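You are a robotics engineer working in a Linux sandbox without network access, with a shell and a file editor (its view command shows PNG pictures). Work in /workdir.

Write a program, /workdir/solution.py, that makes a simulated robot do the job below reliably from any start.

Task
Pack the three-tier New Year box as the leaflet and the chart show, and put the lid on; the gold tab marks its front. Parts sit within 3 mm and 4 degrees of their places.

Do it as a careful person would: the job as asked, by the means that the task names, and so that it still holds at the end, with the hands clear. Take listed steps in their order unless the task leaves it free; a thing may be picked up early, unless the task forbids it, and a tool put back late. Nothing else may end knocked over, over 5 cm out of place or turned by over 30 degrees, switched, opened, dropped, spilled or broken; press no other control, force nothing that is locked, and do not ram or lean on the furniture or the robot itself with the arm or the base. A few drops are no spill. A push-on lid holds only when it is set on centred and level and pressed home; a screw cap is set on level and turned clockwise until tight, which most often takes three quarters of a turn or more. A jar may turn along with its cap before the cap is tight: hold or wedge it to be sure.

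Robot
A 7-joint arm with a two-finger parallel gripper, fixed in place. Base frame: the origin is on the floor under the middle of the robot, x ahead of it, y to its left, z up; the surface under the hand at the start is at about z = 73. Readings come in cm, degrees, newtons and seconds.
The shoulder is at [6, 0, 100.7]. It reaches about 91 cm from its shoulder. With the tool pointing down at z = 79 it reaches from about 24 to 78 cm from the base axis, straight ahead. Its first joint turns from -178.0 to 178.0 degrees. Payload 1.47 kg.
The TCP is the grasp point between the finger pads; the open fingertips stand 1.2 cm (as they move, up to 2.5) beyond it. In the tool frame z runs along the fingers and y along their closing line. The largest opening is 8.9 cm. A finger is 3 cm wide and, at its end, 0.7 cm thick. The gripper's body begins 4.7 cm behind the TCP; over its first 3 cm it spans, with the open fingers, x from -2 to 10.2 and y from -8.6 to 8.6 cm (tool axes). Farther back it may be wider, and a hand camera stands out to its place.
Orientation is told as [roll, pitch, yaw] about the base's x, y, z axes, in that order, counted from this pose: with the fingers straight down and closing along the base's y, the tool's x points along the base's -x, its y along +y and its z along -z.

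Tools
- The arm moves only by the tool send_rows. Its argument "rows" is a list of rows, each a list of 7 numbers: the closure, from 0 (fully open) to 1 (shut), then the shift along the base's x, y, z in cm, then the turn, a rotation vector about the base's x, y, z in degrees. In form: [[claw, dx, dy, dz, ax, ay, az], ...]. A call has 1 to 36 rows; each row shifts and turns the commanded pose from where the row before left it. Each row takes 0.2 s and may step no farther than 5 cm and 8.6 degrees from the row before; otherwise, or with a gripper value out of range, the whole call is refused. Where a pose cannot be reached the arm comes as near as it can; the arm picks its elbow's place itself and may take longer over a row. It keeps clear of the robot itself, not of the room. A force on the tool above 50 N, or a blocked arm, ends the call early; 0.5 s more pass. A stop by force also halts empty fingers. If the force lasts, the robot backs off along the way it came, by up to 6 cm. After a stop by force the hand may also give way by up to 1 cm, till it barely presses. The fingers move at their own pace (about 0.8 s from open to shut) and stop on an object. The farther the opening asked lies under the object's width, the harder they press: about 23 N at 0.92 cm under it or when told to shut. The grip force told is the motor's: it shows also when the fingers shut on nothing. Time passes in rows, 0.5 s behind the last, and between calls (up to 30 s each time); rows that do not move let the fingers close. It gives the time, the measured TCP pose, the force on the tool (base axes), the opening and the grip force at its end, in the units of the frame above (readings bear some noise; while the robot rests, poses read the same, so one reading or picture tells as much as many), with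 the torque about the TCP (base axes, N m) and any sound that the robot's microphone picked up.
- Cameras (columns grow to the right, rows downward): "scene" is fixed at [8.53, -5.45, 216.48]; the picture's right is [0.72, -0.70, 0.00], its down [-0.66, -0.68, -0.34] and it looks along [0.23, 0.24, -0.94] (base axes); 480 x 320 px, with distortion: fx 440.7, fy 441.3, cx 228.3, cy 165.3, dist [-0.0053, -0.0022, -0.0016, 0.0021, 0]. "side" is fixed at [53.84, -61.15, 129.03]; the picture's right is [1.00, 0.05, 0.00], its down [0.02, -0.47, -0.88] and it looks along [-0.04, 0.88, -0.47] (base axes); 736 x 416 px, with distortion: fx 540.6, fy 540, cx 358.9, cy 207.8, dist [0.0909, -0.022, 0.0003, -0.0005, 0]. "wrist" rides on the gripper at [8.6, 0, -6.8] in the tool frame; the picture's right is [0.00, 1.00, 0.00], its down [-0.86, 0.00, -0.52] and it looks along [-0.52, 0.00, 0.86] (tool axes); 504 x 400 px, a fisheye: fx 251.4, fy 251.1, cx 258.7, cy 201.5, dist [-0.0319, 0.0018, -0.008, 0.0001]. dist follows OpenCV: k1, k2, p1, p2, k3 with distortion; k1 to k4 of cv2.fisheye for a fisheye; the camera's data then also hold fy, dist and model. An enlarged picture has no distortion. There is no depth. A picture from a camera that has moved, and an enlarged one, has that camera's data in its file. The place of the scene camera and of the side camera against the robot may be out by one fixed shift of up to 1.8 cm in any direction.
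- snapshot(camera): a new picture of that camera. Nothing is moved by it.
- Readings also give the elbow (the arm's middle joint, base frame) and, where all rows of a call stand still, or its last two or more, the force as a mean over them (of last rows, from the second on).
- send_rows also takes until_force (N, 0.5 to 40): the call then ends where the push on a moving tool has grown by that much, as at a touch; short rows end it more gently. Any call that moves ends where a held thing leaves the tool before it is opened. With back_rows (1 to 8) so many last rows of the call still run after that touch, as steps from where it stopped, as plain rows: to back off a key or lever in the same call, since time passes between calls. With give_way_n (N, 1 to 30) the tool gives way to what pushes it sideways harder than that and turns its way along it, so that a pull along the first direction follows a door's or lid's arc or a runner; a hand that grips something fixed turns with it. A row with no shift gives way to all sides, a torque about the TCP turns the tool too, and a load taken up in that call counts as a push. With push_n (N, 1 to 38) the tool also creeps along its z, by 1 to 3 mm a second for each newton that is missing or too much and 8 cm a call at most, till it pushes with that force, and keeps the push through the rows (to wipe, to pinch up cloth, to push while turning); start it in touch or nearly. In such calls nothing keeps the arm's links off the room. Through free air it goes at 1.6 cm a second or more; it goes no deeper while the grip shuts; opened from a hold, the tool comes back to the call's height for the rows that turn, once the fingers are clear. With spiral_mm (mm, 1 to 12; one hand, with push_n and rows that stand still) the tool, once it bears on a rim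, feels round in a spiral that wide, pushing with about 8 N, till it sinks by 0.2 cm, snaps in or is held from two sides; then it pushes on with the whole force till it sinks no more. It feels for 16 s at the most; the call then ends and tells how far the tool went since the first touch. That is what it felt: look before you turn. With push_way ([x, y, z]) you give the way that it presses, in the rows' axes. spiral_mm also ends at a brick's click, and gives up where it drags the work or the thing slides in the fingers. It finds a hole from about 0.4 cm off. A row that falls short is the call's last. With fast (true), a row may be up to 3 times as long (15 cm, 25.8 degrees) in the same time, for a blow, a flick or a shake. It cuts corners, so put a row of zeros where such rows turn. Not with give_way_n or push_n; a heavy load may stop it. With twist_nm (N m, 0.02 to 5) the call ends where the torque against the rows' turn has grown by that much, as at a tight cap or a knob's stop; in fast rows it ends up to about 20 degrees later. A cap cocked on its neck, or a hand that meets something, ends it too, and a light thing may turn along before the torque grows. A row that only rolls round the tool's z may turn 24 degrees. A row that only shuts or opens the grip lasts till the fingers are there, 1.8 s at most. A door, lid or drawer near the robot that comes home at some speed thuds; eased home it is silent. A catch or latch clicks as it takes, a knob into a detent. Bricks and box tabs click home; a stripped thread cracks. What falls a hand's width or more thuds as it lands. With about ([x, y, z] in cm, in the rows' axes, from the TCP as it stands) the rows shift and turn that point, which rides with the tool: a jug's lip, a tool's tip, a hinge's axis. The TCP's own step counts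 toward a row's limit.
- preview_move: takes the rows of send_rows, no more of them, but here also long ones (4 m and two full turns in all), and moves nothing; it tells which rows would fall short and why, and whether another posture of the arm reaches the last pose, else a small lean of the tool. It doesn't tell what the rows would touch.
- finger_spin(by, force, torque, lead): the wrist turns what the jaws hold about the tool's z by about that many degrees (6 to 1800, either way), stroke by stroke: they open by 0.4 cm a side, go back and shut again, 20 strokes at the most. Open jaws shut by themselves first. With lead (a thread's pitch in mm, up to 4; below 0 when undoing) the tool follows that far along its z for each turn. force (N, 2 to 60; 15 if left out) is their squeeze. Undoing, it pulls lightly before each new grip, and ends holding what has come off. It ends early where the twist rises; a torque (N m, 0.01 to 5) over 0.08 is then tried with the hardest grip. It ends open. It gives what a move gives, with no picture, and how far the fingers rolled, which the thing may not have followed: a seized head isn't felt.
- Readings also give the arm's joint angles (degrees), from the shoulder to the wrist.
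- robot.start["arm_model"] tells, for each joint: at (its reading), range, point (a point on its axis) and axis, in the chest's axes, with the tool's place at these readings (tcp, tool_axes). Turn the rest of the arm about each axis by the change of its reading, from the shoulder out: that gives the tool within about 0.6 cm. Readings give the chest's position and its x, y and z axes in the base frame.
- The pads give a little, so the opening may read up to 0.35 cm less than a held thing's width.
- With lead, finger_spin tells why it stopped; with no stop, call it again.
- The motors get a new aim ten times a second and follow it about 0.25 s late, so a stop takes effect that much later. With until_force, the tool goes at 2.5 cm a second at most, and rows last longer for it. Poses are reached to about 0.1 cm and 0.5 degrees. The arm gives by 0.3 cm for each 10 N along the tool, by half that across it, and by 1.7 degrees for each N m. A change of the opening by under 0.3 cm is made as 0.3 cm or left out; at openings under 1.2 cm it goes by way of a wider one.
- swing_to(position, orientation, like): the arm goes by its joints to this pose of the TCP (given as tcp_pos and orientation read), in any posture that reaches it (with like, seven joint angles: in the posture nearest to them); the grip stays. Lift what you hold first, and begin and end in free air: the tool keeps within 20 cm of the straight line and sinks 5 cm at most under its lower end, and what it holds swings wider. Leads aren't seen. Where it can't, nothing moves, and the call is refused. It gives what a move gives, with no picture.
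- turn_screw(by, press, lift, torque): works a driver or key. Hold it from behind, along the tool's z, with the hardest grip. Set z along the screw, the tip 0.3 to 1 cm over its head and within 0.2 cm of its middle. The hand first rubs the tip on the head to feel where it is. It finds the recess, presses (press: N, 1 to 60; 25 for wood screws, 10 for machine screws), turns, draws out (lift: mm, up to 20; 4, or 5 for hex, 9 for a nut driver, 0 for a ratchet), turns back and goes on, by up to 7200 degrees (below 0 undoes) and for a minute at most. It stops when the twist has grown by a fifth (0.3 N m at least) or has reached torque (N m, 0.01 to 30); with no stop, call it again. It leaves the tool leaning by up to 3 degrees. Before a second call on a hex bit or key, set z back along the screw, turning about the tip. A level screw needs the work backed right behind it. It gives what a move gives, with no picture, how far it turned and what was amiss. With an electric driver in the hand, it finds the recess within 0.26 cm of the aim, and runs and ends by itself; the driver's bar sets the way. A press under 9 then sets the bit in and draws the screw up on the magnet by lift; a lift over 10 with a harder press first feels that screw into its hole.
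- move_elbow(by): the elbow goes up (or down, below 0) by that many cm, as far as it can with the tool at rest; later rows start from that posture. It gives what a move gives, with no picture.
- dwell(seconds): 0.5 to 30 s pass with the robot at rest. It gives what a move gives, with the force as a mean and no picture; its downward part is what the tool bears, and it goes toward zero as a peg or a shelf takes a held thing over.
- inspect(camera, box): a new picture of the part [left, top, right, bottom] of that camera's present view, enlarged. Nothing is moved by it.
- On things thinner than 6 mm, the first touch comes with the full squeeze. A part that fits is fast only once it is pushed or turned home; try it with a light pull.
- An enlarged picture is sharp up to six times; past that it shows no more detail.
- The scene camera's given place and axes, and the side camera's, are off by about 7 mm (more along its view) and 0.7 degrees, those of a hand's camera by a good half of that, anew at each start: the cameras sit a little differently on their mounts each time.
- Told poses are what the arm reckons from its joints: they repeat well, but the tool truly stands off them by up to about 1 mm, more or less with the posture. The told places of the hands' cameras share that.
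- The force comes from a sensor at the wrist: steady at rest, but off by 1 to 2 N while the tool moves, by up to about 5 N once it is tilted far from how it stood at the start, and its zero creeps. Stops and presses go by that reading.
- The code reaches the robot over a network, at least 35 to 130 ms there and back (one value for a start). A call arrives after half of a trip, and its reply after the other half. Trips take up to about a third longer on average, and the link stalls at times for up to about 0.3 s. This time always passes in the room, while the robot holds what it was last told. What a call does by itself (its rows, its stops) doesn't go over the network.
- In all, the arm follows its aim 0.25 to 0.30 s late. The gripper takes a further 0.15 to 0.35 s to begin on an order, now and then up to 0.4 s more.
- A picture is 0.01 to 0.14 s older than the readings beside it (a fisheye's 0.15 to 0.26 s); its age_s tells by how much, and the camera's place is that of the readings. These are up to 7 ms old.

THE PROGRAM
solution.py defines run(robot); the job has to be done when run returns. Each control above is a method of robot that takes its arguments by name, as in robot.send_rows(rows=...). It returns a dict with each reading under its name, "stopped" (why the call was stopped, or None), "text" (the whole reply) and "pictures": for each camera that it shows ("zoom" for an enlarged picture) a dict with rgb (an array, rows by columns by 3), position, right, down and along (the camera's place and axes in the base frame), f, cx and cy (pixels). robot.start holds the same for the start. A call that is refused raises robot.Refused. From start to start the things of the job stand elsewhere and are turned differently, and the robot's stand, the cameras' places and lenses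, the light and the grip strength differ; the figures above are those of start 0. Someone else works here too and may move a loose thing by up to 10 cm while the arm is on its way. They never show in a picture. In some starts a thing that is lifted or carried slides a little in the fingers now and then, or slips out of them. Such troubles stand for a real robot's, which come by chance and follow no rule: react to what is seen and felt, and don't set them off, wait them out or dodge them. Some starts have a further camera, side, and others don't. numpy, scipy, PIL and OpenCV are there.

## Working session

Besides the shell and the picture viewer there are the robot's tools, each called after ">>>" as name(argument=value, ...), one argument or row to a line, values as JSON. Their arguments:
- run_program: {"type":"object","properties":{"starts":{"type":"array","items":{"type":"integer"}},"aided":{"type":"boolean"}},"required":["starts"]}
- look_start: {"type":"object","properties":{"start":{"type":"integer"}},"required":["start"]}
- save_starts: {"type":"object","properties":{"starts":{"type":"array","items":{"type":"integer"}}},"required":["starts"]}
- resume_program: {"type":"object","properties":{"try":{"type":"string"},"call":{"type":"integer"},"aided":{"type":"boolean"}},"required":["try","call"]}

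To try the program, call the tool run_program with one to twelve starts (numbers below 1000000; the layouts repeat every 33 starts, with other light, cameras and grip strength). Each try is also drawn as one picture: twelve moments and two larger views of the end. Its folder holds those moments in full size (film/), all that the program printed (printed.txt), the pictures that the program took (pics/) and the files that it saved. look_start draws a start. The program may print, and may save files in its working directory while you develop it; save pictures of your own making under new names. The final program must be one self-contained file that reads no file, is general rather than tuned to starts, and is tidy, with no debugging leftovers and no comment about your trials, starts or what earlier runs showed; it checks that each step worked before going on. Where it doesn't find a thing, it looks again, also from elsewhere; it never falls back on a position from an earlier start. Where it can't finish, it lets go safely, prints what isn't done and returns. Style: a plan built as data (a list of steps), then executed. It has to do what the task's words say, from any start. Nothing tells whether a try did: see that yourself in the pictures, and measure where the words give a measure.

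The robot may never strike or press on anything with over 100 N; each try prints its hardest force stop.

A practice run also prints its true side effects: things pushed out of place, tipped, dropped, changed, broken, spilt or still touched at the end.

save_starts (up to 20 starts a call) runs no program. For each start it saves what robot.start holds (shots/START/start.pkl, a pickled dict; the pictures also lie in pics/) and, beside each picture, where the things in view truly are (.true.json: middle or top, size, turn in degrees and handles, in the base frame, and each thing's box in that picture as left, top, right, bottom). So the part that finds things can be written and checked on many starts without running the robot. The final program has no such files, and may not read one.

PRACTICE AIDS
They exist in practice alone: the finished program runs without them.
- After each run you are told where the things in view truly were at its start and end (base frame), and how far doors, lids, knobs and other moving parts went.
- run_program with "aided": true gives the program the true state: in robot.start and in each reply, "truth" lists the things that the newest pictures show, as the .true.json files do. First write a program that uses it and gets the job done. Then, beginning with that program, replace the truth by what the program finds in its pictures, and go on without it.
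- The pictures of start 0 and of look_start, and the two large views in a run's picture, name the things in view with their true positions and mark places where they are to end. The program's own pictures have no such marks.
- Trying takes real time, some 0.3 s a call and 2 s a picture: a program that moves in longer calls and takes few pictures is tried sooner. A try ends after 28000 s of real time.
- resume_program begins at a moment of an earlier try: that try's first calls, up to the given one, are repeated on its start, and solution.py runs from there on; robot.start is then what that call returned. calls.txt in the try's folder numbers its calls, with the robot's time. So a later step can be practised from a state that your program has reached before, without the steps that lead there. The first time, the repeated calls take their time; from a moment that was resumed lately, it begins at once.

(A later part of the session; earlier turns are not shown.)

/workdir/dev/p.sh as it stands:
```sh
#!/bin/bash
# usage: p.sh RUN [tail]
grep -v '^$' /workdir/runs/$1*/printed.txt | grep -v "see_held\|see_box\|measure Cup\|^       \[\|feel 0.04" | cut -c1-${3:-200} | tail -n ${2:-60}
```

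```bash
cd /workdir/dev; ./p.sh 034_start106 400 170 | sed -n '/STATE step bottom tier: taro/,$p' | head -24
```

```text
   [164] STATE step bottom tier: taro
   [170] refine Cup taro: at [ 47.8  -39.62  75.63] yaw -45.0 tilt 0.0 d [-0.07 -0.06 -0.1 ] sup 0.82
   [172] lower f4.0: -0.04 over; side [0.02 0.02] [0.1 0.  0.1] F [0.1, 0.1, -0.2] roll 2 
   [175] send_rows stopped: stopped in row 8: the held thing left the tool; the commanded pose is now the measured one at [45.34, -24.54, 82.16] F [0.0, 0.1, -0.3] M [0.0
taro: the taro slipped out of the fingers
   [176] heard: thud
   [177] STATE step bottom tier: taro
   [205] likeliest 206000: at [ 46.44 -25.1   76.64] up [-0.2  -0.06  0.98] score 0.27
   [211] likeliest 32660: at [ 46.33 -24.96  76.28] up [-0.04 -0.32  0.95] score 0.26
   [211] LOCATED taro middle [ 46.24 -25.26  75.82] up [-0.  0.  1.] score 0.26 truth ([96.0, -63.7, 2.3], 90)
   [217] likeliest 53000: at [ 76.54 -17.39  76.53] up [-0.14  0.27  0.95] score 0.24
   [223] likeliest 32660: at [ 76.43 -17.47  77.07] up [0.02 0.2  0.98] score 0.25
   [223] LOCATED taro middle [ 76.58 -17.47  76.56] up [0. 0. 1.] score 0.25 truth ([96.0, -63.7, 2.3], 90)
   [229] likeliest 53000: at [ 69.1  -51.08  76.95] up [ 0.57 -0.02  0.82] score 0.05
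   [235] likeliest 53000: at [ 56.13 -19.63  74.85] up [-0.04  0.09 -1.  ] score 0.13
   [241] likeliest 172000: at [ 56.26 -19.62  76.77] up [-0.   -0.04  1.  ] score 0.16
   [247] likeliest 172000: at [ 46.26 -24.76  76.12] up [0.37 0.26 0.89] score 0.21
   [253] likeliest 32660: at [ 46.31 -24.92  76.55] up [0.32 0.17 0.93] score 0.26
   [253] LOCATED taro middle [ 46.24 -25.27  75.79] up [-0.  0.  1.] score 0.26 truth ([96.0, -63.7, 2.3], 90)
   [259] likeliest 172000: at [ 46.29 -24.8   76.09] up [ 0.26 -0.27  0.93] score 0.22
   [265] likeliest 32660: at [ 46.3  -24.8   76.75] up [ 0.16 -0.3   0.94] score 0.26
   [265] LOCATED taro middle [ 46.23 -25.24  75.83] up [0. 0. 1.] score 0.26 truth ([96.0, -63.7, 2.3], 90)
   [271] likeliest 172000: at [ 39.03 -31.16  76.  ] up [ 0.22 -0.15  0.96] score 0.26
   [277] likeliest 32660: at [ 38.35 -30.76  75.96] up [ 0.16 -0.57  0.81] score 0.24
```

```bash
cd /workdir && ls && wc -l src/*.py && cat dev/p.sh && cat dev/build.sh
```

```text
__pycache__
bench
dev
pics
runs
shots
solution.py
src
src_old3
src_old4
src_old5
src_old6
src_old7
src_old8
start0
view
    41 src/00_head.py
   134 src/10_geometry.py
    89 src/20_arm.py
   194 src/30_camera.py
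   144 src/35_edges.py
   150 src/37_search.py
   460 src/40_parts.py
   232 src/50_room.py
   189 src/60_hand.py
   227 src/70_finder.py
   292 src/80_packer.py
    48 src/90_plan.py
  2200 total
#!/bin/bash
# usage: p.sh RUN [tail]
grep -v '^$' /workdir/runs/$1*/printed.txt | grep -v "see_held\|see_box\|measure Cup\|^       \[\|feel 0.04" | cut -c1-${3:-200} | tail -n ${2:-60}
#!/bin/bash
# usage: build.sh [extra files]; always appends the harness
cd /workdir; (for f in src/*.py "$@"; do cat $f; echo; echo; done; cat dev/harness.py) > solution.py; python3 -m py_compile solution.py
```

```bash
cd /workdir && cat src/00_head.py src/10_geometry.py src/20_arm.py
```

```text
"""Packs the three-tier New Year box. Lengths are in cm, angles in degrees, forces in N."""
import contextlib
import copy
import itertools
import math
from dataclasses import dataclass, replace
from functools import cached_property

import cv2
import numpy as np
from scipy import ndimage
from scipy.optimize import least_squares, linear_sum_assignment
from scipy.spatial import ConvexHull
from scipy.spatial.transform import Rotation

TABLE = 73.0
SHOULDER = np.array([6.0, 0.0, 100.7])


class Trouble(Exception):
    """Something did not work, and may work at another go."""


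class Stuck(Trouble):
    """The arm did not get to its goal."""


class HemmedIn(Trouble):
    """There is no room to get at a part."""


class Missing(Trouble):
    """A part was not found anywhere."""


class NotThere(Trouble):
    """A part is not where it was last seen."""


class Dropped(NotThere):
    """The held part has left the fingers."""
# ---------------------------------------------------------------- geometry

UP = np.array([0.0, 0.0, 1.0])
FINGERS_DOWN = np.diag([1.0, -1.0, -1.0])


def wrap(angle, period=360.0):
    return (angle + period / 2) % period - period / 2


def toward(angle):
    return np.array([math.cos(math.radians(angle)), math.sin(math.radians(angle)), 0.0])


def bearing(vector):
    return math.degrees(math.atan2(vector[1], vector[0]))


def turn(vector):
    return Rotation.from_rotvec(np.array(vector, float), degrees=True).as_matrix()


def turn_of(matrix):
    return Rotation.from_matrix(matrix).as_rotvec(degrees=True)


def frame(position=(0, 0, 0), axes=None, yaw=0.0):
    pose = np.eye(4)
    pose[:3, :3] = turn(UP * yaw) if axes is None else axes
    pose[:3, 3] = position
    return pose


def carry(pose, points):
    return np.asarray(points, float) @ pose[:3, :3].T + pose[:3, 3]


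def carry_all(poses, points):
    return points @ poses[:, :3, :3].transpose(0, 2, 1) + poses[:, None, :3, 3]


def shifted(pose, shift):
    return frame(pose[:3, 3] + shift, pose[:3, :3])


def raised(pose, height):
    return shifted(pose, UP * max(0.0, height - pose[2, 3]))


def turned(pose, yaw):
    return pose @ frame(yaw=yaw)


def nudged(pose, step):
    """The pose moved by a shift and a turn, both in its own axes."""
    return pose @ frame(step[:3], turn(step[3:]))


def yaw_of(pose):
    return bearing(pose[:3, 0])


def tilt_of(pose):
    return math.degrees(math.acos(min(1.0, abs(pose[2, 2]))))


def levelled(pose, within):
    """The pose with its steepest axis set plumb, if that leans by less than so much."""
    axis = max(np.r_[pose[:3, :3].T, -pose[:3, :3].T], key=lambda axis: axis[2])
    lean = math.degrees(math.acos(min(1.0, axis[2])))
    return frame(pose[:3, 3], turn(lean_toward(bearing(axis), lean)) @ pose[:3, :3]) if lean < within else pose


def apart(a, b):
    return math.hypot(a[0] - b[0], a[1] - b[1])


def angle_between(a, b):
    return float(np.linalg.norm(turn_of(a[:3, :3].T @ b[:3, :3])))


def backed(hand, by):
    """A hand pose moved level, away from its camera's side."""
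    return shifted(hand, -toward(heading_and_lean(hand)[0]) * by)


def hand_at(position, heading, lean=(0, 0, 0)):
    """A hand pose: its camera stands toward heading, and lean turns it from the vertical."""
    return frame(position, turn(lean) @ turn(UP * heading) @ FINGERS_DOWN)


def lean_toward(direction, angle):
    """The lean that swings the fingertips toward a direction."""
    return toward(direction - 90) * angle


def heading_and_lean(hand):
    axis = np.cross(-UP, hand[:3, 2])
    lean = axis / max(np.linalg.norm(axis), 1e-9) * tilt_of(hand)
    return bearing(turn(-lean) @ hand[:3, 0]), lean


def ring(radius, height, step=15):
    return [toward(angle) * radius + UP * height for angle in range(0, 360, step)]


def corners(low, high):
    return np.array(list(itertools.product(*zip(low, high))), float)


def distance_to(body, points):
    """How far points lie from the footprint of a body, which is given by its corners."""
    middle, size, yaw = cv2.minAreaRect(np.float32(body[:, :2]))
    local = (points[..., :2] - middle) @ turn(UP * yaw)[:2, :2]
    return np.linalg.norm(np.maximum(np.abs(local) - np.divide(size, 2), 0), axis=-1)


def clearance(points, pose, blocks, most):
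    """How near some points come to the blocks of a body at a pose; most, if they stay farther off."""
    local, blocks = carry(np.linalg.inv(pose), points), np.array(blocks, float)
    local = local[((local > blocks.min((0, 1)) - most) & (local < blocks.max((0, 1)) + most)).all(1)]
    beyond = np.abs(local[:, None] - blocks.mean(1)) - np.ptp(blocks, axis=1) / 2
    return np.linalg.norm(np.maximum(beyond, 0), axis=-1).min(initial=most)


def skin(blocks, spacing=0.6):
    """Points all over the faces of some blocks."""
    points = []
    for low, high in blocks:
        grid = np.stack(np.meshgrid(*[np.linspace(a, b, 2 + int(abs(b - a) / spacing)) for a, b in zip(low, high)]), -1)
        outer = np.ones(grid.shape[:3], bool)
        outer[1:-1, 1:-1, 1:-1] = False
        points.append(grid[outer])
    return np.concatenate(points)
# ---------------------------------------------------------------- arm

WIDEST = 8.88
READ_AXES = np.diag([-1.0, 1.0, -1.0])


def azimuth(position):
    return bearing(np.asarray(position) - SHOULDER)


def polar(hand):
    """Azimuth, radius, height, wrist roll and lean of a hand pose, as seen from the shoulder."""
    heading, lean = heading_and_lean(hand)
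    angle = azimuth(hand[:3, 3])
    return np.r_[angle, apart(hand[:3, 3], SHOULDER), hand[2, 3], wrap(angle - heading), turn(-UP * angle) @ lean]


def from_polar(state):
    angle, radius, height, roll = state[:4]
    position = SHOULDER * [1, 1, 0] + toward(angle) * radius + UP * height
    return hand_at(position, angle - roll, turn(UP * angle) @ state[4:])


class Arm:
    """Moves the hand and keeps its latest readings. Rows add to the commanded pose, which aim keeps track of."""

    def __init__(self, robot):
        self.robot = robot
        self.claw = 0.0
        self.read(robot.start)

    def read(self, reply):
        axes = Rotation.from_euler("xyz", reply["orientation"], degrees=True).as_matrix()
        self.pose = self.aim = frame(reply["tcp_pos"], axes @ READ_AXES)
        self.gap = reply["finger_gap"]
        self.joints = reply["joint angles"]
        self.stopped = reply["stopped"]

    def follow(self, poses, rest=1, **options):
        """Goes through the poses, a row for each. Tells whether it got through unstopped."""
        rows, last = [], self.aim
        for pose in list(poses) + [poses[-1]] * rest:
            step = np.r_[pose[:3, 3] - last[:3, 3], turn_of(pose[:3, :3] @ last[:3, :3].T)]
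            pieces = max(1, math.ceil(np.linalg.norm(step[:3]) / 4.9), math.ceil(np.linalg.norm(step[3:]) / 8.5))
            rows += [[self.claw] + [float(v) for v in step / pieces]] * pieces
            last = pose
        for first in range(0, len(rows), 36):
            self.read(self.robot.send_rows(rows=rows[first:first + 36], **options))
            if self.stopped:
                return False
        miss = np.linalg.inv(last) @ self.pose
        self.aim = nudged(last, 0.25 * np.r_[miss[:3, 3].clip(-0.15, 0.15), turn_of(miss[:3, :3]).clip(-0.6, 0.6)])
        return True

    def line(self, goal, pace=3.0, start=None):
        """Poses on the straight way to the goal, pace apart."""
        start = self.pose if start is None else start
        shift, spin = goal[:3, 3] - start[:3, 3], turn_of(goal[:3, :3] @ start[:3, :3].T)
        count = max(1, math.ceil(np.linalg.norm(shift) / pace), math.ceil(np.linalg.norm(spin) / min(8.0, 5 * pace)))
        return [frame(start[:3, 3] + shift * k / count, turn(spin * k / count) @ start[:3, :3]) for k in range(1, count + 1)]

    def arc(self, goal, pace=4.0, start=None):
        """Poses on a way to the goal that keeps away from the shoulder, and the wrist off its stop."""
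        start = self.pose if start is None else start
        a, b = polar(start), polar(goal)
        length = math.hypot(math.radians(b[0] - a[0]) * max(a[1], b[1]), *(b[1:3] - a[1:3]))
        spin = abs(b[0] - b[3] - a[0] + a[3]) + np.linalg.norm(b[4:] - a[4:])
        count, poses = max(1, math.ceil(length / pace), math.ceil(spin / 8.0)), []
        for share in np.arange(1, count + 1) / count:
            state, chord = a + (b - a) * share, start[:3, 3] + (goal[:3, 3] - start[:3, 3]) * share
            state[:2] = azimuth(chord), max(apart(chord, SHOULDER), min(a[1], b[1], 45.0))
            poses.append(from_polar(state))
        return poses

    def set_opening(self, opening):
        """Sets the opening that the next rows ask for."""
        self.claw = float(np.clip(1 - opening / WIDEST, 0, 1))

    def move_fingers(self, opening):
        self.set_opening(opening)
        self.follow([self.aim], rest=0)

    def square_up(self):
        """Swings to a high pose with the elbow on top."""
        angle = float(np.clip(azimuth(self.pose[:3, 3]), -60, 85))
        pose = from_polar(np.r_[angle, 45, 105, 0, 0, 0, 0])
        orientation = Rotation.from_matrix(pose[:3, :3] @ READ_AXES).as_euler("xyz", degrees=True)
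        self.read(self.robot.swing_to(position=pose[:3, 3].tolist(), orientation=orientation.tolist(),
                                      like=[angle, 0, 0, 105, 0, 75, 0]))
```

```bash
cd /workdir && cat src/40_parts.py
```

```text
# ---------------------------------------------------------------- the parts

PAD = 1.6


@dataclass
class Grip:
    """A hand pose in a part's axes, with the width that it holds and the opening to come in with."""
    hand: np.ndarray
    width: float
    opening: float
    cost: float = 0.0
    gropes: bool = False  # whether the fingertips first feel for what the part lies on


def pinch(point, width, opening, deep, pitch=0.0, side=(0, 0, 0), **more):
    """A grip from above whose pads reach deep under a point. pitch swings the fingertips toward x; side turns it all."""
    rise = PAD * (math.cos(math.radians(pitch)) + abs(math.sin(math.radians(pitch)))) - deep
    pad = frame(point, turn(side)) @ frame(UP * rise, turn(lean_toward(0, pitch)))
    return Grip(pad @ hand_at(UP * (fingertip(width) - PAD), 0), width, opening, **more)


class Part:
    """A thing of the job. Its origin is the middle of its top rim, edge or face."""
    blocks = ()                         # its body, as opposite corners
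    period = 360                        # the turn after which it looks the same
    level = TABLE                       # the height at which a survey looks for it
    yaws = (0,)                         # the turns in which a survey looks for it
    freedom = (0.4, 0.4, 0.3, 1, 1, 3)  # how far a first guess of its pose may be out
    slack = 0.012                       # how far its edges may lie off their model
    sure = 0.6                          # the support from which a measurement counts
    fairly_sure = 0.45                  # the same, once a search has found it where it was thought to be
    grips = ()                          # grips for packing it
    rough_grips = ()                    # grips that only do for bringing it to a better place
    rests = [[(0, 0, 0)]]               # the turns in which it may be set down, the best first
    rights = 25.0                       # the lean from which it rights itself
    falls = [(0, 0, 0)]                 # the turns in which it may land
    perches = False                     # whether it may stand on the board, or aslant on its edge
    step_back = 0.0                     # how far behind the grip it is best looked at from
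    aslant = 10.0                       # the tilt from which it does not stand level
    parting = 0.0                       # the opening that lets it go in the box
    play = None                         # how it may shift and turn in the fingers, if that can be seen
    aside = 0.0                         # how far off it is held so as not to hide the box
    slant = frame()                     # its pose when let go, from its place in the box
    seat = 0.0                          # its height over the rim of the tier that takes it
    leeway = 0.35                       # how high over that it may be felt to stop
    friction = 0.0                      # the force that it may take to slide it in
    pace = 0.2                          # how far it is lowered in a row
    press = 0.0                         # the push that sends it home
    tolerance = (0.3, 0.3, 0.25)        # how far off its place it may be seen

    def __init__(self, name, pose=None):
        self.name, self.pose = name, pose
        self.stood = pose     # its pose when it was last at rest
        self.strayed = False  # whether it has got into an odd place or attitude
        self.places = []      # its poses in the tier that takes it, each as good as the others

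    @property
    def position(self):
        return self.pose[:3, 3]

    @property
    def middle(self):
        return self.hull().mean(0)

    def upright(self, pose):
        return pose[2, 2] > math.cos(math.radians(self.aslant))

    def fits(self, off):
        """Whether a pose, counted from its place, is near enough to that."""
        return (np.abs(off[:3, 3]) < self.tolerance).all() and (self.period < 90 or abs(yaw_of(off)) < 3.5)

    def turned_like(self, place):
        """Its pose when slid to a place, turned no more than it has to."""
        return frame((*place[:2, 3], self.position[2]), turn(UP * wrap(yaw_of(place) - yaw_of(self.pose), self.period)) @ self.pose[:3, :3])

    def lying(self, rest):
        """Its pose with its middle over the origin, when it rests there in a turn."""
        body = self.hull(pose=frame(axes=turn(rest)))
        return frame((*-body.mean(0)[:2], -body[:, 2].min()), turn(rest))

    def hull(self, margin=0.0, pose=None):
        points = np.concatenate([corners(*block) for block in self.blocks])
        return carry(self.pose if pose is None else pose, corners(points.min(0) - margin, points.max(0) + margin))

    def top_spots(self):
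        """Where the fingertips may press on it so as to drag it."""
        return []

    def distance_to(self, points):
        return distance_to(self.hull(), points)

    def matched(self, views, plane, reach, yaws):
        """The score and pose of its stencil's best match on a plane, within reach of the plane's middle."""
        sheet = Sheet(plane, reach + 11, 0.12)
        layers = self.layers(sheet.laid_out(views), sheet.cell)
        return sheet.best_places(layers, self.stencil, yaws, sheet.distance_from(plane[:3, 3]) <= reach)[0]

    def measure(self, views, reach=3.0):
        """Its pose within reach of where it was, and how well the views bear that out (0 to 1)."""
        return fit(self, views, self.matched(views, self.pose, reach, range(-12, 13, 3))[1], self.freedom)

    def refine(self, view):
        """Like measure, where its pose is nearly known."""
        return fit(self, [view], self.pose, self.freedom)

    def retrace(self, view):
        """Like refine, by its whole outline."""
        pose, support = fit(self.shape(), [view], self.pose, (0.15, 0.15, 0.15, 1, 1, 1), (0.2, 0.1))
        return self.snapped(pose), support

    def snapped(self, pose):
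        """A measured pose, rid of a lean that is too slight to be true."""
        return levelled(pose, 2.0)

    def sharpened(self, pose, views):
        """Its exact pose, from the one that a search gave."""
        return self.snapped(fit(self, views, pose, (0.4, 0.4, 0.4, 4, 4, 4))[0])


class Tier(Part):
    blocks = [((-7.8, 7.3, -5.8), (7.8, 7.8, 0)), ((-7.8, -7.8, -5.8), (7.8, -7.3, 0)),
              ((7.3, -7.8, -5.8), (7.8, 7.8, 0)), ((-7.8, -7.8, -5.8), (-7.3, 7.8, 0)),
              ((-7.8, -7.8, -5.8), (7.8, 7.8, -4.9))]
    period, level, yaws, depth = 90, TABLE + 5.8, range(0, 90, 4), 4.9
    grips = [pinch((0, y, 0), 0.5, 2.4, 1.55) for y in (7.55, -7.55)]
    parting, play = 1.6, (0.2, 0.2, 0.4, 2, 1.5, 1)
    aside, seat, press = 3.3, 5.2, 6.0

    @staticmethod
    def layers(logs, cell):
        return [np.clip((redness(logs) - 0.35) / 0.4, 0, 1)]

    @staticmethod
    def stencil(x, y):
        out = np.maximum(abs(x), abs(y))
        return [mean_over((out > 5.5) & (out < 7.2)) - mean_over((out > 7.5) & (out < 8.7))]

    def edges(self, eye):
        return square(7.31, 0, RED)

    def shape(self):
        spots = [(point, UP, (-1.3, 1.0, -0.05)) for point in ring(6.6, 0, 30)]
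        return Shape(corners((-7.3, -7.3, -0.1), (7.3, 7.3, 0)), spots, (1.2, 0.6, 0.4))


class BottomTier(Tier):
    """The footed tier; y points from the gold tab to the back."""
    blocks = Tier.blocks + [((-8.8, -9.6, -7.0), (8.8, 8.8, -5.9))]
    level = TABLE + 7.0

    def face_front(self, views):
        """Turns its axes to the gold tab. Tells by how much that side outshines the others."""
        x, y = np.meshgrid(np.linspace(-6, 6, 61), np.linspace(-8.9, -8.35, 5))
        sides, shine = [turned(self.pose, yaw) for yaw in (0, 90, 180, 270)], []
        for side in sides:
            view = min(views, key=lambda view: carry(np.linalg.inv(side), view.eye)[1])
            gold = yellowness(view.logs(carry(side, np.stack([x, y, 0 * x - 6.1], -1))))
            shine.append(np.median(gold[abs(x) < 2.6]) - np.median(gold[abs(x) > 3.6]))
        self.pose = sides[int(np.argmax(shine))]
        return max(shine) - sorted(shine)[-2]


class Lid(Part):
    blocks = [((-7.8, -7.8, -1.15), (7.8, 7.8, 0)), ((-1.1, -1.1, 0), (1.1, 1.1, 2.05))]
    period, level, yaws = 90, TABLE + 1.15, range(0, 90, 5)
    grips = [pinch((0, 0, 2.05), 2.25, 4.5, 1.55, pitch) for pitch in (0, 12, 20, 28, 36, -12, -20)]
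    parting, play = 4.0, (0.3, 0.2, 0.4, 1.5, 2, 2)
    aside, seat, press = 3.3, 0.55, 12.0

    @staticmethod
    def layers(logs, cell):
        return [np.minimum(yellowness(logs), 1.0) + 0.3 * logs[..., 1]]

    @staticmethod
    def stencil(x, y):
        out, radius = np.maximum(abs(x), abs(y)), np.hypot(x, y)
        return [0.6 * mean_over((radius > 1.5) & (radius < 2.8)) - 0.5 * mean_over((radius > 3.4) & (radius < 5))
                + 0.4 * mean_over((out > 8.1) & (out < 9)) - 0.5 * mean_over((out > 6) & (out < 7.5))]

    def edges(self, eye):
        outline = square(7.8, 0, None, inward=False)
        for edge in outline:
            if edge.across[0] @ eye > 7.8:
                edge.points[:, 2] = -0.55
        return outline + [circle(3.0, 0.03, GOLD)]

    def shape(self):
        spots = [(point, UP, (-0.27, 0.09, 0.48)) for point in ring(2.3, 0, 45)]
        spots += [(point, UP, (-1.17, -0.08, -0.23)) for point in ring(6.5, 0, 45)]
        return Shape(corners((-7.8, -7.8, -0.55), (7.8, 7.8, 0)), spots, (1.0, 0.3, 0.35))


class Divider(Part):
    """A long divider with its notch up; x runs along it."""
    half, notch = 7.2, (0, 0, -0.9)
    blocks = [((-half, -0.2, -3.6), (half, 0.2, 0))]
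    period, freedom, aslant, rights, fairly_sure = 180, (0.2, 0.3, 0.15, 0, 0, 2), 3.0, 3.0, 0.33
    grips = [pinch((-1.5, 0, 0), 0.4, 1.5, 1.5)]
    rests = [[(0, 0, 0)], [(0, 90, 0), (0, -90, 0)], [(90, 0, 0), (-90, 0, 0)]]
    falls = [(0, 0, 0)] + [(90, 0, 0)] * 3
    flips = [frame(-1.8 * UP, turn(flip)) @ frame(1.8 * UP) for flip in np.r_[[(0, 0, 0)], 180 * np.eye(3)]]
    parting, play = 1.4, (0.08, 0.1, 0.4, 0, 0.5, 0.5)
    seat, leeway, friction, pace, press, tolerance = -1.3, 0.9, 7.0, 0.12, 6.0, (0.8, 0.25, 0.8)

    @cached_property
    def rough_grips(self):
        """Lying flat, it is taken by its long edges and stood on end; from there, by its faces, it is stood upright."""
        aims = [(-side * share * self.half, side * pitch, cost) for side in (1, -1) for pitch in (0, 20, 35, 45, 55)
                for share, cost in ((0.25, 0.0), (0.55, 0.0), (0.85, 1.0))]
        grips = [pinch((x, 0, 0), 0.4, opening, 1.8, pitch, cost=cost + 3 - opening) for x, pitch, cost in aims for opening in (3.0, 1.5)]
        grips += [pinch((x, 0.2, -1.8), 3.6, 5.0, -0.1, pitch, (-90, 0, 0), cost=cost, gropes=True) for x, pitch, cost in aims]
        grips += [pinch((1.5, 0, 0), 0.4, 1.5, 0.65, cost=4.0)]
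        return [replace(grip, hand=flip @ grip.hand) for grip in grips for flip in self.flips]

    def tipped(self, x, up, pitch):
        """Its pose, from its place, when shifted and tipped about its lower corner at the +x end."""
        corner = np.array([self.half, 0, -3.6])
        return frame(corner + (x, 0, up), turn((0, pitch, 0))) @ frame(-corner)

    def edges(self, eye):
        """The sides of its top, and those ends whose face does not show."""
        half = self.half
        sides = [straight((0.4 - half, y, 0), (half - 0.4, y, 0), (0, -5 * y, 0), PALE, half / 18) for y in (0.2, -0.2)]
        return sides + [straight((end * half, -0.08, 0), (end * half, 0.08, 0), (-end, 0, 0), PALE, 0.02)
                        for end in (1, -1) if end * eye[0] < half + 0.3]

    def top_spots(self):
        spots = [(share * self.half, 0.2 * np.sign(self.pose[2, 1]), z) for share in (0, -0.6, 0.6) for z in (-1.8, -0.8, -2.8)]
        return carry(self.pose, spots) if abs(self.pose[2, 1]) > 0.75 else []

    def shape(self):
        spots = [((share * self.half, 0, z), (0, side, 0), (0, -0.02, -0.02))
                 for share in (-0.9, -0.3, 0.3, 0.9) for z in (-0.6, -3) for side in (1, -1)]
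        return Shape(corners(*self.blocks[0]), spots, (1.6, 0.17, 0.28))

    def measure(self, views, reach=3.0):
        """It stands upright, and may have slid along."""
        guesses = [self.pose @ frame((x, 0, 0)) for x in np.arange(-reach, reach + 0.1, 0.5)]
        return best_of(fit(self, views, guess, self.freedom, (0.4, 0.2, 0.1)) for guess in guesses)

    def refine(self, view):
        return self.retrace(view) if self.strayed else super().refine(view)

    def notch_contrast(self, pose, view):
        """How much the place of the notch stands out from the wood on both sides of it."""
        x, z = np.meshgrid(np.linspace(-0.6, 0.6, 25), np.linspace(-0.6, 0.6, 9))
        face = 0.2 * np.sign(carry(np.linalg.inv(pose), view.eye)[1])
        across = np.median(view.logs(carry(pose, np.stack([x, 0 * x + face, z], -1) + self.notch)), axis=0)
        return np.minimum(*[np.linalg.norm(across - side, axis=1) for side in across[[0, -1]]]).max()

    def snapped(self, pose):
        """Flat on the pale board it seems to lean, because its shadow passes for its edge."""
        roll = wrap(math.degrees(math.atan2(pose[2, 1], pose[2, 2])), 90)
        on_board = abs(pose[2, 0]) < 0.1 and 1.05 < carry(pose, -1.8 * UP)[2] - TABLE < 1.75 and abs(pose[2, 1]) > 0.9
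        if abs(roll) < (18 if on_board else 6) and abs(pose[2, 0]) < 0.2:
            pose = pose @ frame(-1.8 * UP, turn((-roll, 0, 0))) @ frame(1.8 * UP)
        return levelled(pose, 2.5)

    def sharpened(self, pose, views):
        pose = self.snapped(fit(self.shape(), views, pose, (0.3, 0.3, 0.3, 4, 4, 4), (0.15, 0.1))[0])
        for standing in filter(self.upright, pose @ np.array(self.flips[:2])):
            guesses = [shifted(standing, UP * up) for up in (0, -0.6, -1.2)]
            pose, _ = best_of(fit(self, views, guess, (0.3, 0.3, 0.6, 0, 0, 2), (0.3, 0.15, 0.08)) for guess in guesses)
        return self.right_way_round(pose, views)

    def right_way_round(self, pose, views):
        """The one of the poses with the same outline that has the notch where the views show it."""
        return max((pose @ flip for flip in self.flips), key=lambda pose: np.mean(
            [self.notch_contrast(pose, view) for view in views]) + 0.02 * (pose * self.stood)[:3, :3].sum())


class CrossDivider(Divider):
    """A long divider with its notch down. It is held where the fingers clear the one that it crosses."""
    notch = (0, 0, -2.7)
    grips = [pinch((-2.2, 0, 0), 0.4, 1.5, 1.5)]


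class ShortDivider(Divider):
    """The short divider; its notch is underneath, near one end."""
    half, notch = 4.0, (-3.2, 0, -2.7)
    blocks = [((-half, -0.2, -3.6), (half, 0.2, 0))]
    period, step_back = 360, 4.5
    grips = [pinch((-0.9, 0, 0), 0.4, 1.5, 1.5), pinch((1.0, 0, 0), 0.4, 1.5, 1.5, side=(0, 0, 180))]


class Rack(Part):
    """The rack with its dividers; y points from the short one to the hindmost."""
    blocks = [((-7.3, -9.0, -4.4), (7.3, 9.0, -3.6))]
    blocks += [((-7.3, max(y - 1.1, -9), -3.6), (7.3, min(y + 1.1, 9), -2.4)) for y in range(-9, 10, 3)]
    level, yaws, freedom, falls = TABLE + 4.4, range(0, 360, 3), (0.4, 0.4, 0, 0, 0, 3), []
    slots = [("first lower divider", Divider, 7.5), ("third lower divider", Divider, 4.5), ("second lower divider", Divider, 1.5),
             ("first crossing divider", CrossDivider, -1.5), ("second crossing divider", CrossDivider, -4.5),
             ("short divider", ShortDivider, -7.5)]

    @staticmethod
    def layers(logs, cell):
        return [logs[..., 1]]

    @staticmethod
    def stencil(x, y):
        span, off = (abs(x) < np.where(y < -6, 3.8, 7)) & (abs(y) < 9), abs(y % 3 - 1.5)
        return [mean_over(span & (off < 0.25)) - mean_over(span & (off > 0.6))]

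    def measure(self, views, reach=1.2):
        yaws = [half_turn + yaw for half_turn in (0, 180) for yaw in (-3, -1.5, 0, 1.5, 3)]
        return fit(self, views, self.matched(views, self.pose, reach, yaws)[1], self.freedom, (0.4, 0.2, 0.1))

    def dividers(self):
        return [kind(name, self.pose @ frame((0, y, 0), yaw=180)) for name, kind, y in self.slots]

    def edges(self, eye):
        return [Edge(edge.points + (0, y, 0), edge.along, edge.across, edge.rising)
                for name, kind, y in self.slots for edge in kind(name).edges(eye)]


class Cup(Part):
    blocks = [((-2.2, -1.2, -2.65), (2.2, 1.2, 1.0)), ((-1.2, -2.2, -2.65), (1.2, 2.2, 1.0))]
    period, level, freedom, step_back = 15, TABLE + 3.1, (0.5, 0.5, 0.6, 15, 15, 0), 4.5
    sure, fairly_sure = 0.5, 0.38
    grips = [pinch((0, 0, 0), 4.55, opening, 1.6, cost=cost) for opening, cost in ((7.0, 0.0), (5.8, 1.0))]
    rough_grips = [pinch(UP * (0.5 * math.cos(math.radians(swing)) - 1), 4.55, opening, 0.85, side=(0, swing, 0), cost=cost)
                   for swing in range(-180, 180, 10) for opening, cost in ((7.0, 0.0), (5.8, 1.5))]
    snug_grip = pinch((0, 0, 0), 4.55, 5.05, 1.6)
    rests = [[(0, 0, 0)], [(0, 22, 0), (0, -22, 0)], [(0, 100, 0), (0, -100, 0)], [(0, 180, 0)]]
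    falls, perches = [(0, swing, 0) for swing in (0, 90, 135, 180)], True
    parting, seat, leeway, tolerance = 5.0, -2.25, 1.5, (0.3, 0.3, 0.5)
    # Tones of the food and of the rim against the wood round them, and the weight of each tone.
    foods = {"taro": (-0.19, 0.02, -0.02, -0.80, -0.34, -0.75), "carrot": (-0.55, 0.59, 0.37, -0.40, -0.58, 0.17),
             "lotus root": (0.18, -0.11, -0.19, -0.90, 0.15, -0.07), "kelp roll": (-1.06, -0.16, 0.06, -0.06, -0.01, 0.59),
             "black bean": (-1.44, 0.00, -0.22, 0.22, -0.12, -0.25), "chestnut": (-0.04, 0.07, 1.06, -0.80, 0.16, -0.79),
             "green bean": (-0.20, -0.51, 0.58, -0.09, 0.18, -0.38), "salmon roe": (-1.07, 0.84, 0.27, -0.17, -0.87, -0.31),
             "fish cake": (-0.43, 0.44, -0.52, -0.36, -0.17, -0.36), "egg roll": (-0.63, 0.36, 0.48, -0.41, 0.42, 0.52)}
    weights = np.float32([0.5, 1.0, 1.0, 0.25, 0.7, 0.6])

    @classmethod
    def layers(cls, logs, cell):
        radius = Sheet(frame(), 5.0, cell).distance_from(UP)
        around = mean_over((radius > 3.2) & (radius < 5))
        seen = np.dstack([filtered(tones(logs), mean_over(ring) - around) for ring in (radius < 1.4, abs(radius - 2.08) < 0.23)])
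        blurred = np.float32(list(cls.foods.values())) * np.float32([0.8] * 3 + [0.45] * 3)
        return slopes(logs, cell, 0.2) + [np.min([np.linalg.norm((seen - food) * cls.weights, axis=-1) for food in blurred], axis=0)]

    @staticmethod
    def stencil(x, y):
        radius, angle = np.hypot(x, y), 2 * np.arctan2(y, x)
        ring = mean_over((radius > 1.6) & (radius < 2.7))
        return [0.2 * mean_over(radius < 1.5) - 0.4 * mean_over((radius > 3.2) & (radius < 5)),
                ring * np.cos(angle), ring * np.sin(angle), -0.7 * (radius == 0)]

    @staticmethod
    def rim_stencil(x, y):
        radius, angle = np.hypot(x, y), 2 * np.arctan2(y, x)
        ring = mean_over(np.exp(-((radius - 2.3) / 0.06) ** 2) + 0.7 * np.exp(-((radius - 2.1) / 0.06) ** 2))
        return [ring * np.cos(angle), ring * np.sin(angle)]

    def edges(self, eye):
        return [circle(2.3, 0, None), circle(2.1, 0, None)]

    def top_spots(self):
        return [self.middle + UP * (2.3 - 0.5 * abs(self.pose[2, 2]))]

    def shape(self):
        food, wall = np.reshape(self.foods[self.name], (2, 3))
        spots = [(point, point * (0.23, 0.23, 0), wall) for point in ring(2.2, -0.4, 45) + ring(2.2, -1.8, 45)]
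        spots += [(point, -UP, wall) for point in ring(1.2, -2.6, 90)]
        spots += [(point, point * (0.3, 0.3, 2), food) for point in ring(1.0, 0.5, 60)]
        return Shape(ring(2.3, 0) + ring(2.3, -1.95) + ring(1.85, -2.65), spots, (1.0, 0.35, 0.45))

    def matched(self, views, plane, reach, yaws=(0,)):
        sheet = Sheet(plane, reach + 2.5, 0.06)
        layers = np.mean([slopes(sheet.laid_out([view]), sheet.cell, 0.05)[1:] for view in views], axis=0)
        return sheet.best_places(layers, self.rim_stencil, yaws, sheet.distance_from(plane[:3, 3]) <= reach)[0]

    def on_planes(self, views, planes, reach):
        """The best match on some planes, with a level one favoured."""
        score, guess = max((self.matched(views, plane, reach) for plane in planes), key=lambda match: match[0] + 0.03 * (tilt_of(match[1]) < 1))
        tilt = 15 if tilt_of(guess) > 1 and len(views) > 1 else 0
        pose, support = fit(self, views, guess, (0.5, 0.5, 0.6 if len(views) > 1 else 0.2, tilt, tilt, 0), (0.09, 0.07, 0.05))
        return pose, min(score, support + 0.2)

    def measure(self, views, reach=2.2):
        """A cup stands on the table, on the board or aslant on the board's edge."""
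        leans = [(2.65, (0, 0, 0)), (3.65, (0, 0, 0))]
        leans += [(3.25, toward(360 * k / count) * tilt) for tilt, count in ((14, 8), (24, 12)) for k in range(count)]
        return self.on_planes(views, [frame((*self.position[:2], TABLE + height), turn(lean)) for height, lean in leans], reach)

    def refine(self, view):
        return self.on_planes([view], [self.pose], 1.4) if self.pose[2, 2] > 0.85 else self.retrace(view)

    def sharpened(self, pose, views):
        pose = fit(self.shape(), views, pose, (0.3, 0.3, 0.3, 4, 4, 0), (0.15, 0.1))[0]
        if pose[2, 2] > 0.9:
            pose = self.on_planes(views, [pose] + [shifted(levelled(pose, 90), UP * up) for up in (-0.3, 0, 0.3)], 0.6)[0]
        return levelled(turned(pose, bearing(pose[2])), self.aslant)

    def unlikeness(self, view):
        """How far its colours lie from those of each food; a printed dot is like none."""
        def band(inner, outer, height):
            return view.logs(carry(self.pose, [ring(radius, height, 6) for radius in np.linspace(inner, outer, 7)])).reshape(-1, 3)

        food, rim, wood = band(0.5, 1.4, 0.8), band(2.13, 2.27, 0), tones(band(3.6, 4.4, -2))
        wood = np.median(wood[wood[:, 0] >= np.median(wood[:, 0])], axis=0)
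        seen = np.r_[np.median(tones(food), axis=0) - wood, np.median(tones(rim), axis=0) - wood]
        plain = food.std(0).mean() < 0.09
        return {name: 9.0 if plain else float(np.linalg.norm((seen - known) * self.weights)) for name, known in self.foods.items()}


class Tray(Part):
    """The prawn tray. There is no room for fingers beside it in the box, so it is held by one end and
    stood on the other."""
    blocks = [((-5.8, -2.3, -2.0), (5.8, 2.3, 0)), ((-5.2, -1.6, 0), (5.2, 1.6, 1.7))]
    period, level, yaws = 180, TABLE + 3.2, range(0, 180, 6)
    freedom, slack, aslant, perches = (0.5, 0.5, 0.6, 10, 6, 4), 0.035, 5.0, True
    grips = [pinch((-4.3, 0, 0), 4.6, 6.8, 1.55, 20)]
    rough_grips = [pinch((0, 0, 0), 4.6, 7.0, 1.1, pitch) for pitch in (0, 15, 30, 45, -15)]
    parting, play = 5.0, (0.3, 0.1, 0.4, 0, 4, 0.5)
    slide = 0.5  # how far it runs on as its high end comes down
    slant = frame((5.7 - slide, 0, -2.0), turn((0, 20, 0))) @ frame((-5.7, 0, 2.0))
    seat, leeway, tolerance = -2.9, 1.0, (0.3, 0.3, 0.5)
    # Middle and radius of the segments of one prawn, from head to tail; the other lies the other way round.
    segments = np.array([(-4.4 + 8.8 * k, 0.69 + 0.53 * math.sin(math.pi * k), 0.84 - 0.44 * k, 0.79 - 0.41 * k)
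                         for k in np.linspace(0, 1, 8)])

    @staticmethod
    def layers(logs, cell):
        return [np.clip(redness(logs), 0.1, 0.7), slopes(logs, cell, 0.2)[0]]

    @classmethod
    def stencil(cls, x, y):
        out = np.maximum(abs(x) - 5.7, abs(y) - 2.2)
        prawns = np.any([np.hypot((side * x - a) / 0.85, (side * y - b) / radius) < 1
                         for a, b, _, radius in cls.segments for side in (1, -1)], axis=0)
        return [mean_over(prawns) - mean_over(~prawns & (out < 0.8)), 0.5 * (mean_over(out < -0.5) - mean_over((out > 1.5) & (out < 4)))]

    def edges(self, eye):
        balls = [(*segment, angle - 1.8 * segment[0]) for segment in self.segments for angle in (90, -90)]
        balls += [(-4.49, 0.66, 0.84, 0.74, angle) for angle in range(120, 241, 20)]
        balls += [(4.95, 0.54, 0.4, 0.25, angle) for angle in (-30, 0, 30)]
        balls = np.r_[balls, np.multiply(balls, (-1, -1, 1, 1, 1)) + (0, 0, 0, 0, 180)]
        sides = [straight((-5.2, y, -0.1), (5.2, y, -0.1), (0, -y / 2.25, 0), None, 0.7) for y in (2.25, -2.25) if eye[1] / y < 1]
        return [silhouette(eye, balls[:, :3], balls[:, 3], balls[:, 4], RED)] + sides

    def top_spots(self):
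        return carry(self.pose, [(-4.2, 0.7, 1.6), (4.2, -0.7, 1.6)])

    def shape(self):
        spots = [((side * x, side * y, z), UP, (-0.33, 0.4, 0.08)) for x, y, z, _ in self.segments[:6] for side in (1, -1)]
        return Shape(corners(*self.blocks[0]), spots, (1.0, 0.35, 0.35))

    def measure(self, views, reach=3.0):
        """It lies on the table, on the board or aslant on the board's edge."""
        planes = [frame((*self.position[:2], TABLE + height), yaw=yaw_of(self.pose)) for height in (2.6, 3.1, 3.6)]
        prawns = max((self.matched(views, plane, reach, range(-15, 16, 3)) for plane in planes), key=lambda match: match[0])[1]
        guesses = [nudged(prawns, [0, 0, 0, roll, 0, 0]) @ frame(-0.6 * UP) for roll in (0, 14, -14)]
        guesses = [fit(self, views, guess, (0.5, 0.5, 0.5, 4, 6, 4), (0.5, 0.3))[0] for guess in guesses]
        return best_of(fit(self, views, guess, self.freedom, (0.25, 0.15, 0.1)) for guess in guesses)

    def refine(self, view):
        return fit(self, [view], self.pose, (0.4, 0.4, 0.2, 0, 0, 2), (0.4, 0.25, 0.15, 0.1))
```

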